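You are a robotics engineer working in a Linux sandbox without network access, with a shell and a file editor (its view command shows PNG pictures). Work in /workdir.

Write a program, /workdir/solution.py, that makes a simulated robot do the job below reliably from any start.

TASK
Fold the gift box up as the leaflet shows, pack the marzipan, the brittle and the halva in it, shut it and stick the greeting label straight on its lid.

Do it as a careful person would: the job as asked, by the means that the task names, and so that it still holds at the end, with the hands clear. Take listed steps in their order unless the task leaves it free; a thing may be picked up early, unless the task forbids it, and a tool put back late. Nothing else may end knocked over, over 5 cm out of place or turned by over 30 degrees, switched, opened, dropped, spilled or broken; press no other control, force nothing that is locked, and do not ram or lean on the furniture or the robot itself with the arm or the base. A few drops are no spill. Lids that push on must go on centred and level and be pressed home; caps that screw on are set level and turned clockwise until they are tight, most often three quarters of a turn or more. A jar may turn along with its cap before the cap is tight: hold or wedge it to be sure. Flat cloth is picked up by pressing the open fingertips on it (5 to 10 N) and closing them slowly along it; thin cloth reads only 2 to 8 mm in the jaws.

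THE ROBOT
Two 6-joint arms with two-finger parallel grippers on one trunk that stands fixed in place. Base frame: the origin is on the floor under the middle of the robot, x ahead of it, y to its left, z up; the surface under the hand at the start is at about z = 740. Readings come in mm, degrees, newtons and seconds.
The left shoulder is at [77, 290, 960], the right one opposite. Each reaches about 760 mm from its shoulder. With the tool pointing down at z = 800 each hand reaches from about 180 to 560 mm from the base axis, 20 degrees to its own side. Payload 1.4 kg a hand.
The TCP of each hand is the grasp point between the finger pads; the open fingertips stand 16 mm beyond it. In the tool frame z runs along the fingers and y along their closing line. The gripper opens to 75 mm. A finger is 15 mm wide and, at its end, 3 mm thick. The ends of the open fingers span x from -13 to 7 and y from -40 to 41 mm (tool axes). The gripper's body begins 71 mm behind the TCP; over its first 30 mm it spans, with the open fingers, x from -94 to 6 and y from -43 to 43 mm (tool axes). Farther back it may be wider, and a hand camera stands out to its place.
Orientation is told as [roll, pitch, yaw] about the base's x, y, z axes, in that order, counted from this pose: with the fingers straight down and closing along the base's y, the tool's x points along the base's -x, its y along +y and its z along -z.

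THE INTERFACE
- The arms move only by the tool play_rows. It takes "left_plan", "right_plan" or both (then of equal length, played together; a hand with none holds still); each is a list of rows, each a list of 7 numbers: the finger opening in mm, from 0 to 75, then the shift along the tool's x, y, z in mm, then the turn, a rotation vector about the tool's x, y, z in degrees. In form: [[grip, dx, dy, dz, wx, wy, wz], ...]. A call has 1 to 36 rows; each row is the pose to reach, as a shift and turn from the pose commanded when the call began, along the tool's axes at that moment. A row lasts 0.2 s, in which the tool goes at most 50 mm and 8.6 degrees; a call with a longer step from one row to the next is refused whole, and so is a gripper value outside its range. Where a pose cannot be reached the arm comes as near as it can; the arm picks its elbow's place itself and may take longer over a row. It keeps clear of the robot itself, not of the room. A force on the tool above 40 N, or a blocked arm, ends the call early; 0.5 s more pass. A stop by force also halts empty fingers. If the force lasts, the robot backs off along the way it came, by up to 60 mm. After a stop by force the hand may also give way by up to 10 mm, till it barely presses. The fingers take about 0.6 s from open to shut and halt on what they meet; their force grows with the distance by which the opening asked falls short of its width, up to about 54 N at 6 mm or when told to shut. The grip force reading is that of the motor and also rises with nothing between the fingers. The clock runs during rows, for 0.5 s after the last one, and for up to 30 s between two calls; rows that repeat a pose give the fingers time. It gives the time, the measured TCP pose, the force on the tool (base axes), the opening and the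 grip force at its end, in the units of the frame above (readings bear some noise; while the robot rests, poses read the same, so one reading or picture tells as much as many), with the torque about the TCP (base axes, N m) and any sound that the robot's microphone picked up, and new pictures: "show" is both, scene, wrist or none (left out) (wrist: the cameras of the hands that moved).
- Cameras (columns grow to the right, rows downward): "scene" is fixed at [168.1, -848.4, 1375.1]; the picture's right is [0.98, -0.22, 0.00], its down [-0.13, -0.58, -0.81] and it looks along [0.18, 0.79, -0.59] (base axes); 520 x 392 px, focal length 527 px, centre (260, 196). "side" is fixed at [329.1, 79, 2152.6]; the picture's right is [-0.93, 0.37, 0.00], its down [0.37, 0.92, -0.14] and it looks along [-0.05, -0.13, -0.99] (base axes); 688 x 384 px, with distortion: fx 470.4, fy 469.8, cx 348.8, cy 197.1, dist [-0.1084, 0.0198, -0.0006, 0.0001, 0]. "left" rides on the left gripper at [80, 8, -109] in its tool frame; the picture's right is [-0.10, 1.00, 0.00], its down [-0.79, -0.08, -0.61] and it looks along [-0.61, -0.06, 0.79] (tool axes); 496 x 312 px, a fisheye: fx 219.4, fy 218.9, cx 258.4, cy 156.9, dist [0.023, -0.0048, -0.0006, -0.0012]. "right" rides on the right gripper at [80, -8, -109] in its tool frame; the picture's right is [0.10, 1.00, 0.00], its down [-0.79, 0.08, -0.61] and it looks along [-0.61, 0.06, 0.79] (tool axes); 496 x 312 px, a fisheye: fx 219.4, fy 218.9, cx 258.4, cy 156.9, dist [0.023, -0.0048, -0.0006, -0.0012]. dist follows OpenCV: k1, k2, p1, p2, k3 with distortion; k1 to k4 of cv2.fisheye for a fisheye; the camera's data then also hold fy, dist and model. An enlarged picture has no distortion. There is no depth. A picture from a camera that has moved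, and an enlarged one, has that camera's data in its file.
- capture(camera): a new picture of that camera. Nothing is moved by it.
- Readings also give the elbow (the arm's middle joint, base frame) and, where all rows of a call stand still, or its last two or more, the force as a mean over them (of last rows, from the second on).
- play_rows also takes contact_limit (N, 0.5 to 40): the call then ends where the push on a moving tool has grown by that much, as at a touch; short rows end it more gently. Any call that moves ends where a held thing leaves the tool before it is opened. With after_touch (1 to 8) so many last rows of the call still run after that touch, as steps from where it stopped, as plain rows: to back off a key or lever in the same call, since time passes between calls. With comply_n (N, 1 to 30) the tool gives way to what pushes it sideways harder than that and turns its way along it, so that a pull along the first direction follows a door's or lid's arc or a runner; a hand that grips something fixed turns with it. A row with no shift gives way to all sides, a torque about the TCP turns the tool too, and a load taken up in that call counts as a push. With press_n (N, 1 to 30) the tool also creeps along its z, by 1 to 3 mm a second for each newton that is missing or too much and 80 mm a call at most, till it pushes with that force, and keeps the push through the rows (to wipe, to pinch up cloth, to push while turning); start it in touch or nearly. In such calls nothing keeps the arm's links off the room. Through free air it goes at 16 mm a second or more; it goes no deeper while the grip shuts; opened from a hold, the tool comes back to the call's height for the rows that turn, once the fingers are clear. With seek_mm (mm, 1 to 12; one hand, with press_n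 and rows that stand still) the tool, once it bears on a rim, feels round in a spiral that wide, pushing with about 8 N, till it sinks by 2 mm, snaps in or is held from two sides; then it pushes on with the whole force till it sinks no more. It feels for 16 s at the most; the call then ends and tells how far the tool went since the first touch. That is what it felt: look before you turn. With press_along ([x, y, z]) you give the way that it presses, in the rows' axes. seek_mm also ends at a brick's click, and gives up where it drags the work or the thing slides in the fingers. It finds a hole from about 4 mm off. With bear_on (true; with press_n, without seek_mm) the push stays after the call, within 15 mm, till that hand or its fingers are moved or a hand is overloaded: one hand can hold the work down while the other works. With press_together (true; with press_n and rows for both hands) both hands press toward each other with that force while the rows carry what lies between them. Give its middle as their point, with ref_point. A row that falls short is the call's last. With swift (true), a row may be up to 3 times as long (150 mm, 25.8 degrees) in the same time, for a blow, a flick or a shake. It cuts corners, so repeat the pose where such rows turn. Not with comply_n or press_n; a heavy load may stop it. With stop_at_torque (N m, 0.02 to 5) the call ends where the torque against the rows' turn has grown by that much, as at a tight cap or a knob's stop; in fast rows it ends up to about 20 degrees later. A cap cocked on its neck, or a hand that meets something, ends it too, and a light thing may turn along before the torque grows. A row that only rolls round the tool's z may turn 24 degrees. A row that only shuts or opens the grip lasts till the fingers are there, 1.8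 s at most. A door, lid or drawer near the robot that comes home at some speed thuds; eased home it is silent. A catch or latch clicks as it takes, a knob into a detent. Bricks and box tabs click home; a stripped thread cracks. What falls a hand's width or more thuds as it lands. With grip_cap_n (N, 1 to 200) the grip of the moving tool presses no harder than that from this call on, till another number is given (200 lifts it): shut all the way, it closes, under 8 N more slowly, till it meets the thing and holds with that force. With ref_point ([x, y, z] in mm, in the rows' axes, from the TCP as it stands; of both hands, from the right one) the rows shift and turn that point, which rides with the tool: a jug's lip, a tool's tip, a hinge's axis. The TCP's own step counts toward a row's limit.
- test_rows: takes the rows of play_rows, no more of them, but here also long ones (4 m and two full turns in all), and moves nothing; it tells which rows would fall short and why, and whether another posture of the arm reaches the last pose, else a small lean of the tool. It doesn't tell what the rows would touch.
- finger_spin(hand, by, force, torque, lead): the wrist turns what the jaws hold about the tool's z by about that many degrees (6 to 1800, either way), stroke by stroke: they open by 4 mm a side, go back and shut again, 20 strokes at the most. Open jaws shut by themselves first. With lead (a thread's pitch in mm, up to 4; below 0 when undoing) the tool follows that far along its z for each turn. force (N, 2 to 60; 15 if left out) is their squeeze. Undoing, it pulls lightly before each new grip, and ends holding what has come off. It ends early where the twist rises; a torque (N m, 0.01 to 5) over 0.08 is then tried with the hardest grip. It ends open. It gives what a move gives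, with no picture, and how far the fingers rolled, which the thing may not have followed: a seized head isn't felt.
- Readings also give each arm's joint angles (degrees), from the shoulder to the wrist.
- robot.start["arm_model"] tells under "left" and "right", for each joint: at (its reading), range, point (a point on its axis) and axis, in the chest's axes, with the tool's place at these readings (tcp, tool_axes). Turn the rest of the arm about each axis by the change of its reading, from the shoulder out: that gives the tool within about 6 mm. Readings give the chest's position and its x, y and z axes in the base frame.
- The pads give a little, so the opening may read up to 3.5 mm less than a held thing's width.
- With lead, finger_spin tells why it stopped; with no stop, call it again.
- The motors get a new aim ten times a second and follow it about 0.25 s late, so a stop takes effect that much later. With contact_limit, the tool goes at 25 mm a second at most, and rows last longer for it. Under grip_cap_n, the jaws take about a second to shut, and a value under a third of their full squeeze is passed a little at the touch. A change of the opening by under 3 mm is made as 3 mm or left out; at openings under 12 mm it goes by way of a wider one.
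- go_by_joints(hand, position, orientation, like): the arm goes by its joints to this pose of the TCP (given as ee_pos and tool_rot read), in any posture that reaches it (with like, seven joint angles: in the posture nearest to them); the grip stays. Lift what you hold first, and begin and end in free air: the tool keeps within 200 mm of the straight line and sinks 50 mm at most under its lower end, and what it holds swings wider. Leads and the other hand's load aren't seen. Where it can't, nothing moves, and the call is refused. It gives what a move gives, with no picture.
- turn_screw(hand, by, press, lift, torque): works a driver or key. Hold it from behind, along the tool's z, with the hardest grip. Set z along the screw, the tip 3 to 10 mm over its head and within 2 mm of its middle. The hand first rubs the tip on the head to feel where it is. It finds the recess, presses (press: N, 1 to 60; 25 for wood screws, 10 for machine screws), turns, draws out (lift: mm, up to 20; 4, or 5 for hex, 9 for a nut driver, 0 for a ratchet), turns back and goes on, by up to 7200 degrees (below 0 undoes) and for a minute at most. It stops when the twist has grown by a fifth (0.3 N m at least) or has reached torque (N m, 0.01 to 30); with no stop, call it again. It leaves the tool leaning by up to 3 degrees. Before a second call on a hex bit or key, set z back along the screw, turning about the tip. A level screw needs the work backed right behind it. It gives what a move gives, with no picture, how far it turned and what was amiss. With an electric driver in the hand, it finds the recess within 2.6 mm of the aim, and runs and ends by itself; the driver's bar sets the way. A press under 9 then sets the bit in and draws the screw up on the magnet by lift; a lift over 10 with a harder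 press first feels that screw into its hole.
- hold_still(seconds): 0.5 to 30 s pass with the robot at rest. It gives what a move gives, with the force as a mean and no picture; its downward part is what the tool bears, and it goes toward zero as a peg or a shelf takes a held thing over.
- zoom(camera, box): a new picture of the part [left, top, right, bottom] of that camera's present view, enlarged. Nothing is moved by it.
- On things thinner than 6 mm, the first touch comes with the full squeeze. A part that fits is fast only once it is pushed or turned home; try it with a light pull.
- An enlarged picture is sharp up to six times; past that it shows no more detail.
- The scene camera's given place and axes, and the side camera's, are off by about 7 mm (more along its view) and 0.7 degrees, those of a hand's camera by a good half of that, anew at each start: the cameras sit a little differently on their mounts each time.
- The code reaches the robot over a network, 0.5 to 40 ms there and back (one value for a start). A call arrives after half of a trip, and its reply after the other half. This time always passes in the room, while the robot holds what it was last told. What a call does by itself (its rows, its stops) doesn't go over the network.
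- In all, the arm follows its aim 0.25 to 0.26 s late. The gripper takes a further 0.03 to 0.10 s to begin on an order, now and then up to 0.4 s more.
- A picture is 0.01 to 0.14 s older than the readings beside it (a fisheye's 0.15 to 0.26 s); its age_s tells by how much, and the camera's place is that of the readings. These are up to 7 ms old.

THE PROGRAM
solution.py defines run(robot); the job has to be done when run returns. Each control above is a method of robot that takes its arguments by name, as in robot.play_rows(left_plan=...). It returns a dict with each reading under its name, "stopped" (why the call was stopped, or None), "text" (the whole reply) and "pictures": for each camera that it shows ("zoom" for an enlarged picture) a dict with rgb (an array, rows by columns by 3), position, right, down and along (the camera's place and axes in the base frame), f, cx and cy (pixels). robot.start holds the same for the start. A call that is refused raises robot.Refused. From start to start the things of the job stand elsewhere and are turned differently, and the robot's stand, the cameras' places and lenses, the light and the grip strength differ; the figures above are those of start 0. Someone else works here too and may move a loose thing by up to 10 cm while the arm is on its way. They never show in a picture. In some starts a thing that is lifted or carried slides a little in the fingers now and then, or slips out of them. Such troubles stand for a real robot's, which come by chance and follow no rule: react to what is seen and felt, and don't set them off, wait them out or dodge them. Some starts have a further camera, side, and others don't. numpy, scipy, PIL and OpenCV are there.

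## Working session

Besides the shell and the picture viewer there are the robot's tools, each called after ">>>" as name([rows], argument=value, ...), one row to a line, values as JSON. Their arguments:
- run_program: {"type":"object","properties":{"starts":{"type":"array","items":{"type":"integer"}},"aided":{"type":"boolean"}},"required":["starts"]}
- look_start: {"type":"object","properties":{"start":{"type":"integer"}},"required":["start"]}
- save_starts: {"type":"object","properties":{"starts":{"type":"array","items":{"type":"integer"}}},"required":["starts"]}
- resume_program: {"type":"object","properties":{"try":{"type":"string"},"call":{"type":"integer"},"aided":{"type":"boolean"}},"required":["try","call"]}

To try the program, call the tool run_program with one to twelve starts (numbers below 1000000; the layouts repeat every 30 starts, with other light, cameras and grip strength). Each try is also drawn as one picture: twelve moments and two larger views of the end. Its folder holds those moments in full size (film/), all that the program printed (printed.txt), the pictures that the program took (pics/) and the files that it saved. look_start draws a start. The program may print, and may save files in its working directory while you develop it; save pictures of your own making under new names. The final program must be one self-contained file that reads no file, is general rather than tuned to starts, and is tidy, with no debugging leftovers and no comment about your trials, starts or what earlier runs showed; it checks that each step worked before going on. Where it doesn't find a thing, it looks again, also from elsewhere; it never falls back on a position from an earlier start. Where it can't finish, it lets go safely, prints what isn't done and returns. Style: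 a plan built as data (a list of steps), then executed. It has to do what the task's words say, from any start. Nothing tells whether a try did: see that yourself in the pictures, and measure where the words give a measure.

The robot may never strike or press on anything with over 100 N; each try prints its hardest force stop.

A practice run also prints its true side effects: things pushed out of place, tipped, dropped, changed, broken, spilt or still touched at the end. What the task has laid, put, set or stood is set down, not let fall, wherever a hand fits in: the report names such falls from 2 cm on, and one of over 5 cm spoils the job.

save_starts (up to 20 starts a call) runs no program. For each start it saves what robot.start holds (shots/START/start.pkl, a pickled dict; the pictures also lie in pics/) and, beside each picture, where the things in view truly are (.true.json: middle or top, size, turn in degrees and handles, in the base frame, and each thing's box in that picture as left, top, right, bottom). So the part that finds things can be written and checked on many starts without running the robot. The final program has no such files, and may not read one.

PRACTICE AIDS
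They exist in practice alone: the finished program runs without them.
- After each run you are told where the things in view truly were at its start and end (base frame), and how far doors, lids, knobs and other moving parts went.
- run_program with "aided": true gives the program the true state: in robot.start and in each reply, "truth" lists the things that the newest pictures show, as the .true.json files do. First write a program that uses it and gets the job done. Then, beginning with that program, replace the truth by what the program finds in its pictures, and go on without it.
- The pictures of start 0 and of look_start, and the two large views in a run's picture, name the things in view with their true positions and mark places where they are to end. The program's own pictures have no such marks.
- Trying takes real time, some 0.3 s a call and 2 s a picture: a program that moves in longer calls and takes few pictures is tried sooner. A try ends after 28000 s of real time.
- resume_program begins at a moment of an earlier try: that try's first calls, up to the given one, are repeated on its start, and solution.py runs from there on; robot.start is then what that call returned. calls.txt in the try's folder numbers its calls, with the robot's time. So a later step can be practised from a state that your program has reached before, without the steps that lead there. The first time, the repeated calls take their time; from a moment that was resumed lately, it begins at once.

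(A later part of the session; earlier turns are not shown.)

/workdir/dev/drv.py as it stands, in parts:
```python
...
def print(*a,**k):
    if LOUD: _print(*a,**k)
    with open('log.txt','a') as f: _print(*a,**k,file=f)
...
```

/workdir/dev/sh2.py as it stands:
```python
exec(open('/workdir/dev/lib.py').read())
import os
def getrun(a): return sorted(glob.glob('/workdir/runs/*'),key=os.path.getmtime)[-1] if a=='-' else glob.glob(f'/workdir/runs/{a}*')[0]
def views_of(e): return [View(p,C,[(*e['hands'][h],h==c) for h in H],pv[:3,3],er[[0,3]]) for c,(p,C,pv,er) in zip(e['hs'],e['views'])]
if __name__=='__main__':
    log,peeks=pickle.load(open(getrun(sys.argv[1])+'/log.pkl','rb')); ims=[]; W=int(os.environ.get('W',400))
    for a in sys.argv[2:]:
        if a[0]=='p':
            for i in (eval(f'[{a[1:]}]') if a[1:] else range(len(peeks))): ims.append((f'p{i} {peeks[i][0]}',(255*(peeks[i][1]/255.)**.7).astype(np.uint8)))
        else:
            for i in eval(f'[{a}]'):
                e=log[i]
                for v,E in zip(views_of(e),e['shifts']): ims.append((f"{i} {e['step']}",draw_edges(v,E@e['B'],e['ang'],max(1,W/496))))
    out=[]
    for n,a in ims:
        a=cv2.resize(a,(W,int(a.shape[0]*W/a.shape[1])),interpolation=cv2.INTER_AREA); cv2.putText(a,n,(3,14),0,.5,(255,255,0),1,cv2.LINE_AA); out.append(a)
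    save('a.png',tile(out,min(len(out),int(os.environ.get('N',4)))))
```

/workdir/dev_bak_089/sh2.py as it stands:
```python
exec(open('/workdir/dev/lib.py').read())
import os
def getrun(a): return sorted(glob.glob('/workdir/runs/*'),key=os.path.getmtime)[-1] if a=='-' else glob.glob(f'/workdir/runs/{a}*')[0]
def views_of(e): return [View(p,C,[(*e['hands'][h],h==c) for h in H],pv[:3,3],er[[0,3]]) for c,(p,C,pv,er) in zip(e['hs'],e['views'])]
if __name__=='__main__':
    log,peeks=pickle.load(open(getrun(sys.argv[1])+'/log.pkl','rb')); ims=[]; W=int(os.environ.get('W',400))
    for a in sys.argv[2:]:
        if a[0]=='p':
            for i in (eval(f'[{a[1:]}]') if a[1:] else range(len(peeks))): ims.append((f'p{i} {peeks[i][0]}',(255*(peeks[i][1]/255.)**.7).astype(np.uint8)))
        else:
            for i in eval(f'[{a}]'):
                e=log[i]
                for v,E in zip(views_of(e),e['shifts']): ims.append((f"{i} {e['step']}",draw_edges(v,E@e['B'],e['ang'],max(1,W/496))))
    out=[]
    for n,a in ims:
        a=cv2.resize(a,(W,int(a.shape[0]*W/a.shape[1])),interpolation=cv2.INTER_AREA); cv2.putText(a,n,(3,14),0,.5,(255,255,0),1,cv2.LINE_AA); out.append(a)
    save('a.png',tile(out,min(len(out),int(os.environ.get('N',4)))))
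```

>>> run_program(starts=[7,0,12,26], aided=true)

```text
start 7: the program ran to its end; ended at 940 s after 449 calls; force stops 0; side effects: none; picture: runs/091_start7/film.png
truly, at the start (base frame, mm): gift box middle [317.0, -31.0, 741.0], turned -97.0 degrees; marzipan middle [570.0, 432.0, 757.0], turned 165.0 degrees; gift box inside top [321.0, -31.0, 743.0], turned -97.0 degrees; brittle middle [555.0, 351.0, 756.0], turned 169.0 degrees; halva middle [539.0, 271.0, 757.0], turned 173.0 degrees; greeting label middle [469.0, -362.0, 815.0], turned -106.0 degrees; gift box front wall middle [225.0, -19.0, 741.0], turned to 0.0 degrees (shut 90.0, open 0.0); gift box right front ear middle [211.0, -140.0, 741.0], turned to -0.0 degrees (shut 90.0, open 0.0); gift box right outer wall middle [301.0, -160.0, 741.0], turned to 0.0 degrees (shut 90.0, open 0.0); gift box right wall top middle [296.0, -194.0, 741.0], turned to 0.0 degrees (shut 90.0, open 0.0); gift box back wall middle [410.0, -43.0, 741.0], turned to -0.0 degrees (shut 90.0, open 0.0); gift box right back ear middle [393.0, -164.0, 741.0], turned to 0.0 degrees (shut 90.0, open 0.0); gift box left front ear middle [242.0, 102.0, 741.0], turned to -0.0 degrees (shut 90.0, open 0.0); gift box right inner wall middle [292.0, -228.0, 741.0], turned to 0.0 degrees (shut 90.0, open 0.0); gift box left outer wall middle [334.0, 98.0, 741.0], turned to 0.0 degrees (shut 90.0, open 0.0); gift box left wall top middle [339.0, 133.0, 741.0], turned to 0.0 degrees (shut 90.0, open 0.0)
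truly, at the end (base frame, mm): greeting label middle [387.0, -29.0, 805.0], turned -83.0 degrees; gift box left wall top middle [368.0, 69.0, 804.0], turned to 92.1 degrees (shut 90.0, open 0.0); gift box right wall top middle [393.0, -120.0, 805.0], turned to 78.8 degrees (shut 90.0, open 0.0); gift box left lid wing middle [370.0, 61.0, 779.0], turned to 89.0 degrees (shut 90.0, open 0.0); gift box left outer wall middle [368.0, 72.0, 773.0], turned to 89.6 degrees (shut 90.0, open 0.0); gift box right lid wing middle [392.0, -112.0, 779.0], turned to 89.1 degrees (shut 90.0, open 0.0); gift box right outer wall middle [394.0, -123.0, 773.0], turned to 89.7 degrees (shut 90.0, open 0.0); gift box right inner wall middle [393.0, -116.0, 775.0], turned to 100.4 degrees (shut 90.0, open 0.0); gift box left inner wall middle [369.0, 65.0, 773.0], turned to 87.3 degrees (shut 90.0, open 0.0); gift box lid middle [381.0, -25.0, 802.0], turned to 91.1 degrees (shut 90.0, open 0.0); gift box front wall middle [319.0, -33.0, 773.0], turned to 89.2 degrees (shut 90.0, open 0.0); gift box back wall middle [441.0, -17.0, 773.0], turned to 91.1 degrees (shut 90.0, open 0.0); label feeder middle [508.0, -373.0, 777.0], turned -106.0 degrees; sweets board middle [555.0, 351.0, 744.0], turned 169.0 degrees
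truly, parts that move: gift box front wall turns from 90 (shut) to 0 (open) degrees: 0 at the start, 0 to 138.8 on the way, 89.2 at the end; gift box right front ear turns from 90 (shut) to 0 (open) degrees: -0 at the start, -8.2 to 147.6 on the way, 89.6 at the end; gift box right outer wall turns from 90 (shut) to 0 (open) degrees: 0 at the start, 0 to 90.4 on the way, 89.7 at the end; gift box right wall top turns from 90 (shut) to 0 (open) degrees: 0 at the start, 0 to 81.1 on the way, 78.8 at the end; gift box back wall turns from 90 (shut) to 0 (open) degrees: -0 at the start, -0 to 139.6 on the way, 91.1 at the end; gift box right back ear turns from 90 (shut) to 0 (open) degrees: 0 at the start, 0 to 147.3 on the way, 89.6 at the end; gift box left front ear turns from 90 (shut) to 0 (open) degrees: -0 at the start, -8.2 to 152.7 on the way, 89.5 at the end; gift box right inner wall turns from 90 (shut) to 0 (open) degrees: 0 at the start, 0 to 113 on the way, 100.4 at the end
DONE 449 label 21,-6,64,1,2 5,63,10,179,0 -1,-48,10,-180,0 -2,10,10,177,0 ['7lift_front@99']

start 0: the program ran to its end; ended at 569 s after 277 calls; force stops 0; side effects: eid box left back ear is still touched; eid box right side is still touched; eid box right inner is still touched; picture: runs/091_start0/film.png
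truly, at the start (base frame, mm): gift box middle [288.0, -128.0, 741.0], turned -97.0 degrees; marzipan middle [240.0, 225.0, 757.0], turned -91.0 degrees; gift box inside top [292.0, -128.0, 743.0], turned -97.0 degrees; brittle middle [322.0, 230.0, 756.0], turned -87.0 degrees; halva middle [404.0, 234.0, 757.0], turned -83.0 degrees; greeting label middle [409.0, -408.0, 815.0], turned -119.0 degrees; gift box left inner wall middle [312.0, 70.0, 741.0], turned to 0.0 degrees (shut 90.0, open 0.0); gift box back wall middle [381.0, -139.0, 741.0], turned to -0.0 degrees (shut 90.0, open 0.0); sweets board middle [322.0, 230.0, 744.0], turned -87.0 degrees; gift box left wall top middle [308.0, 36.0, 741.0], turned to 0.0 degrees (shut 90.0, open 0.0); gift box front wall middle [196.0, -117.0, 741.0], turned to 0.0 degrees (shut 90.0, open 0.0); gift box left outer wall middle [304.0, 1.0, 741.0], turned to 0.0 degrees (shut 90.0, open 0.0); gift box left back ear middle [394.0, -17.0, 741.0], turned to 0.0 degrees (shut 90.0, open 0.0); gift box right outer wall middle [273.0, -257.0, 741.0], turned to 0.0 degrees (shut 90.0, open 0.0); gift box right back ear middle [365.0, -260.0, 741.0], turned to 0.0 degrees (shut 90.0, open 0.0); gift box left front ear middle [212.0, 5.0, 741.0], turned to -0.0 degrees (shut 90.0, open 0.0)
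truly, at the end (base frame, mm): gift box middle [433.0, -90.0, 741.0], turned -65.0 degrees; marzipan middle [240.0, 225.0, 757.0], turned -91.0 degrees; gift box inside top [436.0, -89.0, 743.0], turned -65.0 degrees; brittle middle [322.0, 230.0, 756.0], turned -87.0 degrees; halva middle [404.0, 234.0, 757.0], turned -83.0 degrees; greeting label middle [409.0, -408.0, 815.0], turned -119.0 degrees; gift box right wall top middle [473.0, -178.0, 808.0], turned to 16.2 degrees (shut 90.0, open 0.0); gift box right inner wall middle [468.0, -166.0, 783.0], turned to 139.2 degrees (shut 90.0, open 0.0); gift box left back ear middle [423.0, 11.0, 771.0], turned to 88.1 degrees (shut 90.0, open 0.0); gift box right outer wall middle [474.0, -179.0, 773.0], turned to 90.4 degrees (shut 90.0, open 0.0); gift box right front ear middle [440.0, -191.0, 773.0], turned to 90.0 degrees (shut 90.0, open 0.0); gift box left front ear middle [358.0, -15.0, 773.0], turned to 81.0 degrees (shut 90.0, open 0.0); gift box left outer wall middle [378.0, 28.0, 742.0], turned to 0.3 degrees (shut 90.0, open 0.0); gift box left wall top middle [364.0, 59.0, 742.0], turned to 0.4 degrees (shut 90.0, open 0.0); gift box back wall middle [488.0, -65.0, 773.0], turned to 90.5 degrees (shut 90.0, open 0.0); gift box front wall middle [375.0, -117.0, 773.0], turned to 86.7 degrees (shut 90.0, open 0.0)
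truly, parts that move: gift box left inner wall turns from 90 (shut) to 0 (open) degrees: 0 at the start, 0 to 0.3 on the way, 0.1 at the end; gift box back wall turns from 90 (shut) to 0 (open) degrees: -0 at the start, -0 to 138.4 on the way, 90.5 at the end; gift box left wall top turns from 90 (shut) to 0 (open) degrees: 0 at the start, 0 to 1.4 on the way, 0.4 at the end; gift box front wall turns from 90 (shut) to 0 (open) degrees: 0 at the start, 0 to 138.7 on the way, 86.7 at the end; gift box left outer wall turns from 90 (shut) to 0 (open) degrees: 0 at the start, 0 to 2.1 on the way, 0.3 at the end; gift box left back ear turns from 90 (shut) to 0 (open) degrees: 0 at the start, -3 to 152.3 on the way, 88.1 at the end; gift box right outer wall turns from 90 (shut) to 0 (open) degrees: 0 at the start, 0 to 90.4 on the way, 90.4 at the end; gift box right back ear turns from 90 (shut) to 0 (open) degrees: 0 at the start, 0 to 150.1 on the way, 90.1 at the end
END 26recover 277 ['17lock_side@209', '20lift_side@241', '25roll_side@274']

start 12: the program ran to its end; ended at 609 s after 305 calls; force stops 0; side effects: none; picture: runs/091_start12/film.png
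truly, at the start (base frame, mm): gift box middle [462.0, -98.0, 741.0], turned -119.0 degrees; marzipan middle [439.0, 326.0, 757.0], turned -134.0 degrees; gift box inside top [466.0, -100.0, 743.0], turned -119.0 degrees; brittle middle [501.0, 274.0, 756.0], turned -130.0 degrees; halva middle [564.0, 221.0, 757.0], turned -126.0 degrees; greeting label middle [551.0, -481.0, 815.0], turned -109.0 degrees; gift box right front ear middle [323.0, -160.0, 741.0], turned to -0.0 degrees (shut 90.0, open 0.0); gift box front wall middle [381.0, -53.0, 741.0], turned to 0.0 degrees (shut 90.0, open 0.0); gift box right outer wall middle [399.0, -212.0, 741.0], turned to 0.0 degrees (shut 90.0, open 0.0); gift box right wall top middle [382.0, -242.0, 741.0], turned to 0.0 degrees (shut 90.0, open 0.0); gift box right inner wall middle [365.0, -272.0, 741.0], turned to 0.0 degrees (shut 90.0, open 0.0); gift box right back ear middle [483.0, -250.0, 741.0], turned to 0.0 degrees (shut 90.0, open 0.0); gift box left front ear middle [442.0, 53.0, 741.0], turned to -0.0 degrees (shut 90.0, open 0.0); gift box back wall middle [544.0, -144.0, 741.0], turned to -0.0 degrees (shut 90.0, open 0.0); gift box left outer wall middle [526.0, 15.0, 741.0], turned to 0.0 degrees (shut 90.0, open 0.0); gift box left wall top middle [543.0, 45.0, 741.0], turned to 0.0 degrees (shut 90.0, open 0.0)
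truly, at the end (base frame, mm): gift box middle [392.0, -75.0, 741.0], turned -84.0 degrees; marzipan middle [439.0, 326.0, 757.0], turned -134.0 degrees; gift box inside top [396.0, -74.0, 743.0], turned -84.0 degrees; brittle middle [501.0, 274.0, 756.0], turned -130.0 degrees; halva middle [564.0, 221.0, 757.0], turned -126.0 degrees; greeting label middle [551.0, -481.0, 815.0], turned -109.0 degrees; gift box right lid wing middle [479.0, -177.0, 865.0], turned to -1.3 degrees (shut 90.0, open 0.0); gift box right wall top middle [402.0, -169.0, 805.0], turned to 75.8 degrees (shut 90.0, open 0.0); gift box left front ear middle [345.0, 19.0, 775.0], turned to 85.1 degrees (shut 90.0, open 0.0); gift box left lid wing middle [458.0, 43.0, 865.0], turned to -1.2 degrees (shut 90.0, open 0.0); gift box front wall middle [328.0, -81.0, 773.0], turned to 83.7 degrees (shut 90.0, open 0.0); gift box right outer wall middle [402.0, -173.0, 773.0], turned to 89.7 degrees (shut 90.0, open 0.0); gift box right inner wall middle [401.0, -166.0, 775.0], turned to 103.4 degrees (shut 90.0, open 0.0); gift box right front ear middle [364.0, -173.0, 775.0], turned to 89.5 degrees (shut 90.0, open 0.0); gift box left back ear middle [420.0, 24.0, 775.0], turned to 88.0 degrees (shut 90.0, open 0.0); gift box right back ear middle [439.0, -166.0, 775.0], turned to 89.5 degrees (shut 90.0, open 0.0)
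truly, parts that move: gift box right front ear turns from 90 (shut) to 0 (open) degrees: -0 at the start, -7.8 to 146 on the way, 89.5 at the end; gift box front wall turns from 90 (shut) to 0 (open) degrees: 0 at the start, 0 to 138.6 on the way, 83.7 at the end; gift box right outer wall turns from 90 (shut) to 0 (open) degrees: 0 at the start, 0 to 90.5 on the way, 89.7 at the end; gift box right wall top turns from 90 (shut) to 0 (open) degrees: 0 at the start, 0 to 79.3 on the way, 75.8 at the end; gift box right inner wall turns from 90 (shut) to 0 (open) degrees: 0 at the start, 0 to 123.7 on the way, 103.4 at the end; gift box right back ear turns from 90 (shut) to 0 (open) degrees: 0 at the start, 0 to 145.5 on the way, 89.5 at the end; gift box left front ear turns from 90 (shut) to 0 (open) degrees: -0 at the start, -7.8 to 146.2 on the way, 85.1 at the end; gift box back wall turns from 90 (shut) to 0 (open) degrees: -0 at the start, -0 to 138.1 on the way, 83.7 at the end
END 23recover 305 ['8crease_front@120', '10lift_front@152', '22lock_side@302']

start 26: the program ran to its end; ended at 528 s after 262 calls; force stops 1, the hardest at 40 N; side effects: eid box is still touched; picture: runs/091_start26/film.png
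truly, at the start (base frame, mm): gift box middle [288.0, 24.0, 741.0], turned -116.0 degrees; marzipan middle [234.0, 349.0, 757.0], turned -92.0 degrees; gift box inside top [292.0, 22.0, 743.0], turned -116.0 degrees; brittle middle [316.0, 351.0, 756.0], turned -88.0 degrees; halva middle [398.0, 353.0, 757.0], turned -84.0 degrees; greeting label middle [424.0, -353.0, 815.0], turned -89.0 degrees; sweets board middle [316.0, 351.0, 744.0], turned -88.0 degrees; gift box front wall middle [205.0, 64.0, 741.0], turned to 0.0 degrees (shut 90.0, open 0.0); gift box back wall middle [372.0, -18.0, 741.0], turned to -0.0 degrees (shut 90.0, open 0.0); gift box right outer wall middle [231.0, -93.0, 741.0], turned to 0.0 degrees (shut 90.0, open 0.0); gift box left front ear middle [260.0, 174.0, 741.0], turned to -0.0 degrees (shut 90.0, open 0.0); gift box left inner wall middle [376.0, 202.0, 741.0], turned to 0.0 degrees (shut 90.0, open 0.0); gift box left wall top middle [361.0, 171.0, 741.0], turned to 0.0 degrees (shut 90.0, open 0.0); gift box right front ear middle [152.0, -46.0, 741.0], turned to -0.0 degrees (shut 90.0, open 0.0); gift box right back ear middle [316.0, -127.0, 741.0], turned to 0.0 degrees (shut 90.0, open 0.0); gift box right wall top middle [215.0, -124.0, 741.0], turned to 0.0 degrees (shut 90.0, open 0.0)
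truly, at the end (base frame, mm): gift box middle [384.0, 14.0, 741.0], turned -92.0 degrees; marzipan middle [234.0, 349.0, 757.0], turned -92.0 degrees; brittle middle [316.0, 351.0, 756.0], turned -88.0 degrees; halva middle [398.0, 353.0, 757.0], turned -84.0 degrees; greeting label middle [424.0, -353.0, 815.0], turned -89.0 degrees; gift box right wall top middle [380.0, -123.0, 795.0], turned to 35.0 degrees (shut 90.0, open 0.0); gift box right outer wall middle [381.0, -104.0, 766.0], turned to 51.9 degrees (shut 90.0, open 0.0); gift box left front ear middle [348.0, 110.0, 775.0], turned to 89.2 degrees (shut 90.0, open 0.0); gift box right inner wall middle [381.0, -95.0, 809.0], turned to 72.2 degrees (shut 90.0, open 0.0); gift box left back ear middle [430.0, 109.0, 778.0], turned to 86.5 degrees (shut 90.0, open 0.0); gift box front wall middle [318.0, 16.0, 772.0], turned to 82.0 degrees (shut 90.0, open 0.0); gift box right front ear middle [343.0, -82.0, 775.0], turned to 84.9 degrees (shut 90.0, open 0.0); gift box left outer wall middle [387.0, 144.0, 742.0], turned to 0.3 degrees (shut 90.0, open 0.0); gift box back wall middle [454.0, 12.0, 772.0], turned to 74.8 degrees (shut 90.0, open 0.0); gift box right back ear middle [424.0, -84.0, 778.0], turned to 86.2 degrees (shut 90.0, open 0.0); gift box left wall top middle [388.0, 179.0, 742.0], turned to 0.6 degrees (shut 90.0, open 0.0)
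truly, parts that move: gift box front wall turns from 90 (shut) to 0 (open) degrees: 0 at the start, 0 to 139 on the way, 82 at the end; gift box back wall turns from 90 (shut) to 0 (open) degrees: -0 at the start, -0 to 139.3 on the way, 74.8 at the end; gift box right outer wall turns from 90 (shut) to 0 (open) degrees: 0 at the start, 0 to 90.5 on the way, 51.9 at the end; gift box left front ear turns from 90 (shut) to 0 (open) degrees: -0 at the start, -8.6 to 153.7 on the way, 89.2 at the end; gift box left inner wall turns from 90 (shut) to 0 (open) degrees: 0 at the start, 0 to 0.5 on the way, 0.5 at the end; gift box left wall top turns from 90 (shut) to 0 (open) degrees: 0 at the start, 0 to 2.2 on the way, 0.6 at the end; gift box right front ear turns from 90 (shut) to 0 (open) degrees: -0 at the start, -8.6 to 145 on the way, 84.9 at the end; gift box right back ear turns from 90 (shut) to 0 (open) degrees: 0 at the start, 0 to 146.7 on the way, 86.2 at the end
END 23recover 262 ['7lift_front@70', '19lock_side@229', '22lift_side@259']
```

```bash
cd /workdir; cat > dev/lg.sh <<'E'
#!/bin/sh
# lg.sh RUN START [from step]
awk -v f="${3:-0}" 'BEGIN{p=(f==0)} /^[0-9]+ [a-z_]+ /{if($1>=f-1)p=1} p' /workdir/runs/$1_start$2/log.txt | grep -v '^unreach' | cut -c1-${C:-190}
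E
chmod +x dev/lg.sh; dev/lg.sh 091 7 7
```

```text
6 crease_back @ 74 385,-17,-1,0 BACK=79 earBL=11
fold the front wall up: the front wall did not lift
8 recover @ 107 397,-21,4,0 FRONT=25 BACK=75 earBL=11
9 lift_front @ 121 399,-21,4,0  back=75 earBL=11 front=26
   held 400,-22,4  back=75 earBL=11 earFL=-8 earFR=-8 front=139 e-2,6,-3 e-1,3,3
  look#17 lr 990 0.82 d6,-4,-0 earFR=40(-1)
10 crease_front @ 131 400,-22,4,0 FRONT=82 BACK=75 earBL=11
  look#19 r 293 0.85 d6,-6,-0 earFR=40(-1)
   held 400,-22,4  back=75 earBL=11 earFR=148 front=79 e-2,5,-1 e-3,1,-1
11 crease_ear right F @ 145 400,-22,4,0  back=75 earBL=11 earFR=86 front=79
   held 401,-23,4  back=71 earBL=11 earBR=147 earFR=88 front=79 e-1,5,0 e-0,-1,-1
12 crease_ear right B @ 159 401,-23,4,0 EARFR=83 back=71 earBL=11 earBR=86 front=79
   held 401,-23,4  back=71 earBL=11 earBR=86 earFL=153 earFR=83 front=78 e-6,0,-2 e-4,-3,-0
13 crease_ear left F @ 175 401,-23,4,0 EARBL=11 back=71 earBR=86 earFL=90 earFR=83 front=78
   held 401,-23,4  back=71 earBL=147 earBR=86 earFL=90 earFR=83 front=78 e-1,2,-2 e-4,-1,1
14 crease_ear left B @ 189 401,-23,4,0 EARBL=85 back=71 earBR=86 earFL=90 earFR=83 front=77
   to 370,0,0
15 slide_box right @ 202 366,1,1,0 FRONT=83 BACK=71 earBL=86 earBR=86 earFL=90 earFR=83
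   held 366,1,1  back=71 earBL=86 earBR=86 earFL=90 earFR=86 front=81 outerR=75 topR=20 e-3,6,-1 e-1,-11,-8
16 lift_side right @ 218 366,1,1,0 OUTERR=42 EARBR=86 back=71 earBL=86 earFL=90 earFR=86 front=81 innerR=5 topR=37
  look#35 l 575 0.90 d8,-6,-1 innerR=28(5) topR=9(37)
17 hold_back_wall left @ 223 364,3,2,0 FRONT=82 OUTERR=43 EARFR=85 EARBR=87 back=90 earBL=89 earFL=90 innerR=5 topR=37
8.4
18 roll_side right @ 227 363,4,2,0 FRONT=82 BACK=90 earBL=90 earBR=90 earFL=89 earFR=90 innerR=113 outerR=90 topR=67
   HEARD 245 'click, click'
  look#38 lr 887 0.79 d7,-3,-2 innerR=92(98)
19 lock_side right @ 249 373,-9,3,0 FRONT=89 BACK=90 earBL=86 earBR=90 earFL=87 earFR=90 innerR=98 outerR=90 topR=81
20 slide_box left @ 249 373,-9,3,0 FRONT=89 BACK=90 earBL=86 earBR=90 earFL=87 earFR=90 innerR=98 outerR=90 topR=81
  look#39 r 553 0.91 d9,-1,-1 innerR=92(98)
21 hold_side_wall right @ 253 372,-10,3,0 EARFL=87 EARBL=82 back=90 earBR=90 earFR=90 front=88 innerR=99 outerR=90 topR=81
  look#40 l 380 0.81 d10,-2,-1 innerR=92(99)
   held 372,-14,3 FRONT=88 BACK=90 EARBL=85 earBR=90 earFL=87 earFR=90 innerL=4 innerR=100 outerL=68 outerR=90 topL=21 topR=81 e4,14,-2 e-7,-7,-6
22 lift_side left @ 265 372,-14,3,0 BACK=90 OUTERL=42 EARFL=87 EARBL=85 earBR=90 earFR=90 front=88 innerL=11 innerR=100 outerR=90 topL=29 topR=80
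8.4
23 roll_side left @ 269 372,-15,3,0 FRONT=88 BACK=90 earBL=90 earBR=90 earFL=90 earFR=90 innerL=109 innerR=100 outerL=90 outerR=90 topL=71 topR=80
  look#41 r 139 0.93 d10,-0,-1 topL=66(72) innerL=115(108) innerR=92(100)
  look#42 l 151 0.60 d9,-6,-1 innerL=115(105) topL=66(75) innerR=91(100)
   HEARD 278 'click, click'
  look#43 lr 864 0.72 d9,-5,-1 topL=86(93) innerL=92(87) innerR=91(100)
24 lock_side left @ 285 372,-4,3,0 FRONT=89 BACK=90 EARBL=90 EARBR=90 earFL=90 earFR=90 innerL=87 innerR=100 outerL=90 outerR=90 topL=93 topR=80
   to 372,-20,5
  look#44 lr 835 0.72 d9,-4,-1 topL=85(93) innerR=91(100)
  look#45 r 369 0.72 d7,1,-1 innerR=91(100) topL=85(93)
  look#46 lr 869 0.75 d7,-5,-1 topL=83(93) innerR=91(100)
25 slide_box lid @ 297 364,-18,6,0 FRONT=89 BACK=90 EARBL=90 EARFR=91 EARBR=90 earFL=90 innerL=87 innerR=100 outerL=90 outerR=90 topL=93 topR=79
26 park right @ 298 364,-18,6,0 FRONT=89 BACK=90 OUTERR=89 INNERR=91 EARFR=91 EARBR=90 earBL=90 earFL=90 innerL=87 outerL=90 topL=93 topR=79
   spot marzipan 1.00 1.00 4,1,-2
   spot marzipan 0.94 0.85 3,-32,-0
   spot marzipan 0.99 1.00 -3,2,-1
   spot marzipan 0.97 1.00 2,-1,2
   gap 31.9
  look#47 l 509 0.90 d9,-7,-1 topL=84(93)
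   in hand 0.82 1,-0,1 -0,-0,0
   lies 4,57,10,179,0 59
27 pack marzipan @ 321 364,-18,6,0 OUTERR=91 TOPR=79 INNERR=90 EARFR=91 EARBR=90 back=90 earBL=90 earFL=90 front=89 innerL=87 outerL=90 topL=93
28 slide_box lid @ 321 364,-18,6,0 OUTERR=91 TOPR=79 INNERR=90 EARFR=91 EARBR=90 back=90 earBL=90 earFL=90 front=89 innerL=87 outerL=90 topL=93
29 park right @ 322 364,-18,6,0 OUTERR=91 TOPR=79 INNERR=90 EARFR=91 EARBR=90 back=90 earBL=90 earFL=90 front=89 innerL=87 outerL=90 topL=93
   spot brittle 0.98 1.00 14,-1,-2
   spot brittle 0.88 1.00 -1,-1,-1
   gap 41.8
  look#48 l 479 0.78 d10,-6,-2 innerR=90(100) topL=86(93)
   in hand 0.72 1,-0,1 -0,-0,-0
   lies -1,-49,10,-180,0 -46
30 pack brittle @ 341 364,-18,6,0 OUTERL=92 EARFL=90 EARBL=90 EARFR=91 EARBR=90 back=90 front=89 innerL=87 innerR=100 outerR=90 topL=93 topR=79
31 slide_box lid @ 341 364,-18,6,0 OUTERL=92 EARFL=90 EARBL=90 EARFR=91 EARBR=90 back=90 front=89 innerL=87 innerR=100 outerR=90 topL=93 topR=79
32 park right @ 342 364,-18,6,0 OUTERL=92 EARFL=90 EARBL=90 EARFR=91 EARBR=90 back=90 front=89 innerL=87 innerR=100 outerR=90 topL=93 topR=79
   spot halva 0.82 1.00 7,-3,-8
   spot halva 0.80 1.00 -1,1,3
   gap 45.8
  look#49 l 506 0.84 d9,-7,-1 topL=87(93)
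   in hand 0.54 2,0,2 -0,-0,-0
   lies -2,10,10,177,0 14
33 pack halva @ 362 364,-18,6,0 EARBL=90 OUTERR=91 INNERR=90 EARFR=91 EARBR=90 back=90 earFL=90 front=89 innerL=87 outerL=90 topL=93 topR=79
  look#50 l 370 0.73 d6,-9,-0 innerR=90(100) topL=86(93)
34 hold_tuck left @ 367 364,-19,6,0 FRONT=90 OUTERL=88 INNERL=91 EARFL=91 EARFR=91 EARBR=90 back=90 earBL=90 innerR=100 outerR=90 topL=93 topR=79
  look#51 r 392 0.74 d6,-6,-0 topL=86(92) innerR=90(100)
   held 363,-19,6 OUTERL=88 INNERL=91 EARFL=90 EARBL=91 EARFR=91 EARBR=90 back=90 front=90 innerR=100 outerR=90 topL=92 topR=79 wingR=145 e4,2,-1 e1,1,1
  look#52 r 372 0.75 d4,-6,-1 topL=85(92) innerR=90(100)
35 crease_wing right @ 376 363,-19,6,0 FRONT=89 OUTERL=85 EARFL=90 EARBL=91 EARFR=91 EARBR=90 back=90 innerL=87 innerR=100 outerR=90 topL=92 topR=79 wingR=86
  look#53 r 419 0.71 d7,-4,-1 topL=83(92) innerR=90(100)
36 hold_tuck right @ 382 363,-19,6,0 FRONT=90 EARFL=90 EARBL=90 OUTERR=90 EARFR=91 EARBR=91 back=90 innerL=87 innerR=100 outerL=90 topL=92 topR=79 wingR=86
  look#54 l 481 0.87 d8,-5,-1 topL=83(92) innerR=90(100)
   held 364,-23,6 EARFL=90 OUTERR=89 INNERR=90 EARFR=90 EARBR=91 back=90 earBL=90 front=90 innerL=87 outerL=90 topL=92 topR=79 wingL=144 wingR=86 e1,1,-1 e1,-4,-1
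  look#55 l 450 0.91 d5,-3,-1 topL=83(92)
37 crease_wing left @ 391 364,-23,6,0 FRONT=91 EARFL=90 OUTERR=87 INNERR=90 EARFR=90 EARBR=91 back=90 earBL=90 innerL=87 outerL=90 topL=92 topR=79 wingL=85 wingR=86
  look#56 l 490 0.81 d6,-3,-1 topL=83(92)
38 pin_box left @ 394 364,-24,6,0 EARFL=91 OUTERR=86 TOPR=77 INNERR=90 EARFR=90 EARBR=91 back=90 earBL=90 front=90 innerL=87 outerL=90 topL=92 wingL=85 wingR=86
   held 364,-24,6 EARFL=91 OUTERR=86 INNERR=90 EARFR=90 EARBR=91 back=85 earBL=90 front=90 innerL=87 lid=-23 outerL=90 topL=92 topR=79 tuck=114 wingL=85 wingR=86 e-1,3,-0 e0,-1,-1
39 fold_tuck right @ 402 364,-25,6,0 EARFL=91 EARBL=90 OUTERR=86 INNERR=90 EARFR=90 EARBR=91 back=91 front=90 innerL=87 outerL=90 topL=92 topR=79 tuck=62 wingL=85 wingR=86
  look#57 r 439 0.81 d7,-3,-1 topL=83(92)
   held 365,-25,6 BACK=91 EARFL=91 EARBL=90 EARFR=90 EARBR=91 front=89 innerL=87 innerR=100 lid=91 outerL=90 outerR=90 topL=92 topR=79 tuck=89 wingL=89 wingR=89 e-1,2,-0 e10,4,-3
  look#58 lr 882 0.86 d3,-4,-1 topL=81(92) innerR=89(100)
40 shut_lid right @ 418 365,-25,6,0 EARFL=91 EARBL=90 EARFR=91 EARBR=91 back=91 front=89 innerL=87 innerR=100 lid=91 outerL=90 outerR=90 topL=92 topR=79 tuck=89 wingL=89 wingR=89
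   label 0.97 1.00 -5,0,4
   label 0.97 0.92 -0,0,-1
41 take_label @ 428 365,-25,6,0 TUCK=90 EARFL=91 EARBL=90 EARFR=91 EARBR=91 back=91 front=89 innerL=87 innerR=100 lid=91 outerL=90 outerR=90 topL=92 topR=79 wingL=89 wingR=89
   tilt 28
  look#59 l 293 0.75 d0,-7,-0 topL=81(92) innerR=89(100)
   1.00 0.79 [1.8 3.5 8.2] [ 0.5 34.   0.6] 10,-3,92,-0,33
  look#60 l 262 0.64 d3,-9,-0 topL=80(92) innerR=89(100)
   1.00 0.74 [ 1.9 -1.  11.8] [ 0.8 32.9 -0.3] 9,-6,98,-1,33
42 stick_label @ 443 365,-25,6,0 TUCK=90 EARFL=91 EARBL=90 EARFR=91 EARBR=91 back=91 front=89 innerL=87 innerR=100 lid=91 outerL=90 outerR=90 topL=92 topR=79 wingL=89 wingR=89
  look#61 lr 936 0.83 d19,-6,1 topL=79(92) innerR=89(100) lid=86(91)
43 smooth_label @ 449 365,-25,6,0 TUCK=90 EARFL=91 EARBL=90 EARFR=91 EARBR=91 back=91 front=89 innerL=87 innerR=100 lid=91 outerL=90 outerR=90 topL=92 topR=79 wingL=89 wingR=89
```

```bash
cd /workdir; for k in 0 12 26; do echo == $k; C=170 dev/lg.sh 091 $k 4; done
```

```text
== 0
3 drag_blank @ 38 293,-97,4,0  
4 prise_back_ears @ 47 292,-98,5,0  earBL=16 earBR=16
   to 390,-90,0
5 raise_back @ 53 399,-81,-1,0 BACK=86 earBL=61 earBR=56
   held 394,-81,0 BACK=83 earBR=8 e-3,2,-2 e-1,0,-1
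   held 378,-85,-3 EARBR=31 back=138 e-5,-3,4 e-2,-1,-0
6 crease_back @ 75 403,-81,-4,0 BACK=78 earBL=14 earBR=5
7 lift_front @ 96 415,-84,0,0 EARBR=9 back=75 earBL=14 front=25
   held 416,-84,0  back=75 earBL=14 earBR=5 earFL=-8 earFR=-8 front=139 e6,3,-4 e-4,3,1
  look#13 lr 939 0.82 d-5,-5,-0 earFR=37(-1)
8 crease_front @ 106 415,-84,0,0 FRONT=81 BACK=75 earBL=14 earBR=5
  look#15 r 350 0.86 d-8,-9,-0 earFR=37(-1)
   held 415,-84,0  back=75 earBL=14 earBR=5 earFR=147 front=80 e-4,5,-2 e-3,1,-2
9 crease_ear right F @ 120 415,-84,0,0  back=75 earBL=14 earFR=86 front=79
   held 415,-85,0  back=71 earBL=14 earBR=150 earFR=92 front=79 e-2,3,-2 e-1,-1,-1
10 crease_ear right B @ 134 415,-85,0,0 EARFR=85 back=71 earBL=14 earBR=88 front=79
   held 416,-85,0  back=71 earBL=14 earBR=88 earFL=148 earFR=86 front=79 e-6,0,-2 e-5,-2,-1
11 crease_ear left F @ 150 416,-85,0,0 EARBL=14 back=71 earBR=88 earFL=87 earFR=86 front=79
   held 417,-84,1  back=68 earBL=152 earBR=88 earFL=87 earFR=86 front=79 e2,-0,1 e-4,-2,-1
12 crease_ear left B @ 164 417,-84,1,0 EARFL=81 back=68 earBL=89 earBR=88 earFR=86 front=79
   to 420,-100,20
13 slide_box right @ 177 431,-98,20,0 FRONT=83 BACK=68 earBL=89 earBR=88 earFL=81 earFR=86
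   held 431,-99,20  back=69 earBL=89 earBR=88 earFL=81 earFR=87 front=82 outerR=79 topR=16 e-5,4,-4 e1,-6,-8
14 lift_side right @ 193 430,-100,20,0 EARBR=88 back=69 earBL=89 earFL=81 earFR=86 front=82 outerR=42 topR=35
  look#31 l 504 0.89 d-8,-5,-1 innerR=26(3) topR=7(35)
15 hold_back_wall left @ 198 431,-98,20,0 FRONT=83 OUTERR=45 EARFR=88 EARBR=88 back=91 earBL=90 earFL=81 topR=35
8.4
16 roll_side right @ 202 430,-96,20,0 FRONT=83 BACK=90 earBL=91 earBR=90 earFL=81 earFR=90 innerR=113 outerR=90 topR=67
   HITCH stopped in row 3 (left hand): the arm was blocked (hand on something outside); the commanded pose is now the m 430,-185,765
roll the right side over the ears: stopped in row 3 (left hand): the arm was blocked (hand on something outside); the commanded pose is now the measured one
  look#33 lr 1187 0.87 d-8,1,-1 topR=34(42)
18 recover @ 219 447,-129,24,0 FRONT=83 BACK=78 EARBL=87 earBR=87 earFL=81 earFR=86 innerR=70 outerR=52 topR=42
   to 420,-100,20
  look#34 lr 1122 0.82 d-8,-4,-1 topR=33(42)
  look#35 r 411 0.76 d-8,-1,-1 topR=33(42)
  look#36 lr 1117 0.83 d-8,-4,-1 topR=33(42)
19 slide_box right @ 231 426,-96,21,0 FRONT=83 BACK=75 earBL=88 earBR=87 earFL=81 earFR=86 innerR=70 outerR=51 topR=42
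  look#37 l 389 0.83 d-11,-7,-1 innerR=76(70)
  look#38 r 256 0.62 d-10,-5,-0 topR=35(42) innerR=75(70)
roll the right side over the ears: the side flap is not in the jaws
  look#39 lr 1152 0.81 d-8,-4,-1 topR=51(40)
21 recover @ 249 426,-96,21,0 FRONT=83 BACK=75 earBL=88 earBR=87 earFL=81 earFR=86 innerR=67 outerR=52 topR=40
22 slide_box right @ 249 426,-96,21,0 FRONT=83 BACK=75 earBL=88 earBR=87 earFL=81 earFR=86 innerR=67 outerR=52 topR=40
  look#41 r 268 0.68 d-11,-5,-0 topR=46(40) innerR=62(67)
   held 426,-96,21  back=76 earBL=88 earBR=87 earFL=81 earFR=86 front=82 innerR=67 outerR=52 topR=40 e-5,4,-3 e-3,-1,-2
23 lift_side right @ 265 426,-96,21,0 OUTERR=42 EARBR=84 back=76 earBL=88 earFL=81 earFR=86 front=82 innerR=67 topR=40
  look#42 l 491 0.81 d-9,-5,-1 topR=6(40) innerR=25(67)
24 hold_back_wall left @ 270 426,-97,21,0 OUTERR=43 INNERR=25 EARFR=89 EARBR=84 back=92 earBL=91 earFL=81 front=82 topR=40
16.0
roll the right side over the ears: the side wall is not folded over the ears
== 12
3 drag_blank @ 57 391,-46,-5,0  
4 prise_back_ears @ 66 390,-49,-5,0  earBL=12 earBR=16
   to 388,-53,-6
5 raise_back @ 72 391,-41,-5,1 BACK=86 earBL=58 earBR=55
   held 388,-49,-2 BACK=81 earBR=14 e-5,-0,1 e-2,-0,-1
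   held 361,-51,-5 EARBR=32 back=138 e-8,-2,0 e0,0,-2
6 crease_back @ 94 364,-50,-4,0 BACK=74 earBL=6 earBR=5
   HITCH row 6 (row 6: the arm would meet the robot's body; short by 5.0 mm and 1.0 degrees) 235,-97,764
7 lift_front @ 114 373,-55,1,0  back=74 earBL=7 front=27
   HITCH row 2 (row 2: the arm would meet the robot's body; short by 5.0 mm and 2.0 degrees) 238,-100,782
   HITCH row 1 (row 1: the arm would meet the robot's body; short by 14.0 mm and 5.0 degrees) 235,-94,776
   HITCH row 1 (row 1: the arm would meet the robot's body; short by 21.0 mm and 8.0 degrees) 231,-88,771
   HITCH row 1 (row 1: the arm would meet the robot's body; short by 16.0 mm and 5.0 degrees) 228,-82,765
   HITCH row 1 (row 1: the arm would meet the robot's body; short by 13.0 mm and 5.0 degrees) 236,-83,768
   HITCH row 1 (row 1: the arm would meet the robot's body; short by 12.0 mm and 5.0 degrees) 243,-83,771
fold the front wall up: row 1 (row 1: the arm would meet the robot's body; short by 12.0 mm and 5.0 degrees)
9 recover @ 130 373,-55,1,0 FRONT=21 BACK=74 earBL=7 earBR=5
fold the front wall up: the front wall did not lift
11 recover @ 160 378,-59,3,0 FRONT=23 BACK=73 earBL=7 earBR=5
12 lift_front @ 182 382,-61,4,0  back=73 earBL=7 front=26
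   HITCH row 4 (row 4: the arm would meet the robot's body; short by 8.0 mm and 3.0 degrees) 243,-102,770
   HITCH row 1 (row 1: the arm would meet the robot's body; short by 18.0 mm and 6.0 degrees) 239,-97,764
   HITCH row 1 (row 1: the arm would meet the robot's body; short by 13.0 mm and 6.0 degrees) 247,-97,767
   held 383,-62,4  back=73 earBL=7 earBR=5 earFL=-8 earFR=-8 front=139 e-1,3,-2 e-4,3,0
  look#29 lr 1004 0.83 d-3,-1,-1 earFR=39(-1)
13 crease_front @ 196 383,-62,4,0 FRONT=82 BACK=73 earBL=7 earBR=5
  look#31 r 310 0.83 d-4,-2,-1 earFR=39(-1)
   held 383,-62,4  back=73 earBL=7 earBR=5 earFR=146 front=79 e-3,3,-0 e-1,-0,-2
14 crease_ear right F @ 210 383,-62,4,0  back=73 earBL=7 earFR=86 front=79
   held 383,-62,4  back=72 earBL=7 earBR=146 earFR=96 front=79 e-3,2,-0 e-3,-2,-3
15 crease_ear right B @ 224 383,-62,4,0 EARFR=85 back=72 earBL=7 earBR=86 front=79
   held 384,-62,4  back=72 earBL=7 earBR=86 earFL=146 earFR=86 front=79 e-6,2,-3 e-5,-2,-2
16 crease_ear left F @ 240 384,-62,4,0  back=72 earBR=86 earFL=86 earFR=86 front=79
   held 384,-62,4  back=70 earBL=154 earBR=86 earFL=90 earFR=86 front=79 e2,-0,0 e-5,-2,-2
17 crease_ear left B @ 254 385,-62,4,0 EARFL=84 back=70 earBL=90 earBR=86 earFR=86 front=79
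18 slide_box right @ 254 385,-62,4,0 EARFL=84 back=70 earBL=90 earBR=86 earFR=86 front=79
   held 385,-62,4  back=70 earBL=90 earBR=86 earFL=85 earFR=86 front=79 innerR=17 outerR=74 e-3,6,-2 e-1,-11,-4
19 lift_side right @ 272 385,-62,4,0 EARFR=86 EARBR=85 back=70 earBL=90 earFL=85 front=79 innerR=38 outerR=39 topR=6
  look#44 l 566 0.84 d-1,-5,-1 innerR=26(38)
20 hold_back_wall left @ 277 384,-63,6,0 FRONT=78 OUTERR=40 EARFR=87 EARBR=84 back=90 earBL=88 earFL=85 innerR=38 topR=6
   HITCH stopped in row 11 (right hand): the held thing left the tool; the commanded pose is now the measured one 379,-157,767
   HITCH stopped in row 2 (right hand): the held thing left the tool; the commanded pose is now the measured one 389,30,776 379,-157,767
8.4
21 roll_side right @ 283 383,-61,5,0 FRONT=78 BACK=90 earBL=89 earBR=90 earFL=85 earFR=90 innerR=122 outerR=90 topR=57
  look#45 l 207 0.90 d-5,-2,-1 innerR=115(123) topR=65(57)
  look#46 r 193 0.68 d-5,1,-1 topR=65(58) innerR=115(121) back=91(83)
roll the right side over the ears: the tabs did not click
== 26
3 drag_blank @ 31 288,24,-26,0  
4 prise_back_ears @ 40 289,23,-26,0  earBL=16 earBR=16
   to 390,0,0
5 raise_back @ 46 404,-11,-1,1 BACK=86 earBL=56 earBR=58
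   held 398,-11,0 BACK=85 earBR=17 e-4,3,0 e-0,1,-1
   held 392,-17,-2 EARBR=33 back=139 earBL=-4 earFL=4 e-5,-2,6 e1,-5,-0
6 crease_back @ 68 411,-14,-3,0 BACK=79 earBL=13
   HITCH stopped in row 4 (left hand): the force on the tool passed its limit at 40 N (the readings are from after the  425,14,786
fold the front wall up: stopped in row 4 (left hand): the force on the tool passed its limit at 40 N (the readings are from after the stop); the commanded pose is now the
8 recover @ 79 411,-14,-3,0 BACK=75 earBL=13
9 lift_front @ 104 424,-17,2,0  back=74 earBL=13 front=26
   held 424,-17,2  back=74 earBL=13 earFL=-9 earFR=-9 front=139 e4,1,-5 e-1,3,2
  look#13 lr 969 0.84 d-9,5,1 earFR=32(-1)
10 crease_front @ 114 423,-17,2,0 FRONT=82 BACK=73 earBL=13
  look#15 r 340 0.85 d-12,3,1 earFR=32(-1)
   held 423,-17,2  back=74 earBL=13 earFR=145 front=80 e-5,3,-3 e0,-1,-1
11 crease_ear right F @ 128 423,-17,2,0  back=74 earBL=13 earFR=85 front=79
   held 423,-17,2  back=71 earBL=13 earBR=147 earFR=93 front=80 e-5,3,-4 e1,-1,-1
12 crease_ear right B @ 142 423,-17,2,0 EARBR=87 back=71 earBL=13 earFR=85 front=79
   held 423,-17,2  back=71 earBL=13 earBR=86 earFL=154 earFR=85 front=79 e-7,0,-2 e-3,-2,-1
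13 crease_ear left F @ 158 423,-17,2,0 EARBL=13 back=71 earBR=86 earFL=90 earFR=85 front=78
   held 424,-16,2  back=69 earBL=148 earBR=86 earFL=90 earFR=85 front=78 e-2,2,-3 e-3,-2,-1
14 crease_ear left B @ 172 424,-16,2,0 EARBL=86 back=69 earBR=86 earFL=90 earFR=85 front=78
   to 370,20,0
15 slide_box right @ 185 387,17,-2,0 FRONT=83 BACK=68 earBL=87 earBR=86 earFL=90 earFR=85
   held 387,17,-2  back=69 earBL=87 earBR=86 earFL=90 earFR=86 front=82 outerR=75 topR=17 e-7,3,-4 e-1,-11,-10
16 lift_side right @ 201 387,17,-2,0 EARBR=85 back=69 earBL=87 earFL=90 earFR=85 front=82 innerR=8 outerR=39 topR=32
  look#31 l 498 0.86 d-10,1,2 innerR=27(8) topR=8(32)
17 hold_back_wall left @ 206 387,21,-1,0 OUTERR=43 EARFR=85 EARBR=86 back=91 earBL=90 earFL=90 front=82 innerR=8 topR=32
8.4
18 roll_side right @ 210 385,20,-2,0 FRONT=83 BACK=90 earBL=91 earBR=90 earFL=90 earFR=90 innerR=113 outerR=90 topR=67
  look#32 l 233 0.91 d-15,6,0 earFL=95(89)
  look#33 r 185 0.59 d-12,10,3 topR=65(48) innerR=115(126) outerR=96(90) earFL=95(89)
roll the right side over the ears: the tabs did not click
20 recover @ 237 392,-47,0,0 BACK=76 EARFL=92 EARBL=86 earBR=86 earFR=85 front=82 innerR=76 outerR=52 topR=34
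   to 370,20,0
21 slide_box right @ 249 384,14,-1,0 FRONT=83 BACK=74 earBL=86 earBR=86 earFL=89 earFR=85 innerR=76 outerR=52 topR=34
roll the right side over the ears: the side flap is not in the jaws
```

```bash
cd /workdir; W=400 N=4 python3 dev/sh2.py 091_start26 32,33 p8,9; cp v/a.png v/b.png; W=400 N=4 python3 dev/sh2.py 091_start12 45,46 p9,10; python3 - <<'E'
import cv2,numpy as np,pickle
a=cv2.imread('/workdir/v/b.png'); b=cv2.imread('/workdir/v/a.png'); cv2.imwrite('/workdir/v/a.png',np.vstack([a,b]))
for k in (26,12,0): print([ (i,p[0]) for i,p in enumerate(pickle.load(open(f'/workdir/runs/091_start{k}/log.pkl','rb'))[1])])
E
grep -n "" runs/091_start26/calls.txt | sed -n 210,232p | cut -c1-150
```

```text
[(0, '6crease_back wait'), (1, '6crease_back wait'), (2, '8recover trouble'), (3, '10crease_front wait'), (4, '11crease_ear wait'), (5, '12crease_ear wait'), (6, '13crease_ear wait'), (7, '14crease_ear wait'), (8, '16lift_side wait'), (9, '20recover trouble'), (10, '23recover trouble')]
[(0, '6crease_back wait'), (1, '6crease_back wait'), (2, '9recover trouble'), (3, '11recover trouble'), (4, '13crease_front wait'), (5, '14crease_ear wait'), (6, '15crease_ear wait'), (7, '16crease_ear wait'), (8, '17crease_ear wait'), (9, '19lift_side wait'), (10, '23recover trouble')]
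[(0, '6crease_back wait'), (1, '6crease_back wait'), (2, '8crease_front wait'), (3, '9crease_ear wait'), (4, '10crease_ear wait'), (5, '11crease_ear wait'), (6, '12crease_ear wait'), (7, '14lift_side wait'), (8, '18recover trouble'), (9, '21recover trouble'), (10, '23lift_side wait'), (11, '26recover trouble')]
210:210 434.2 s hold_still
211:211 441.8 s play_rows
212:212 444.6 s play_rows
213:213 448.4 s play_rows
214:214 448.4 s capture
215:215 452.3 s play_rows
216:216 454.7 s play_rows
217:217 455.8 s play_rows
218:218 455.9 s capture
219:219 458.0 s play_rows
220:220 459.7 s play_rows
221:221 461.1 s play_rows
222:222 462.2 s play_rows
223:223 463.6 s play_rows
224:224 464.7 s play_rows
225:225 466.1 s play_rows
226:226 467.2 s play_rows
227:227 468.6 s play_rows
228:228 469.6 s hold_still
229:229 474.1 s play_rows
230:230 474.1 s zoom
231:231 474.1 s capture
232:232 474.2 s capture
```

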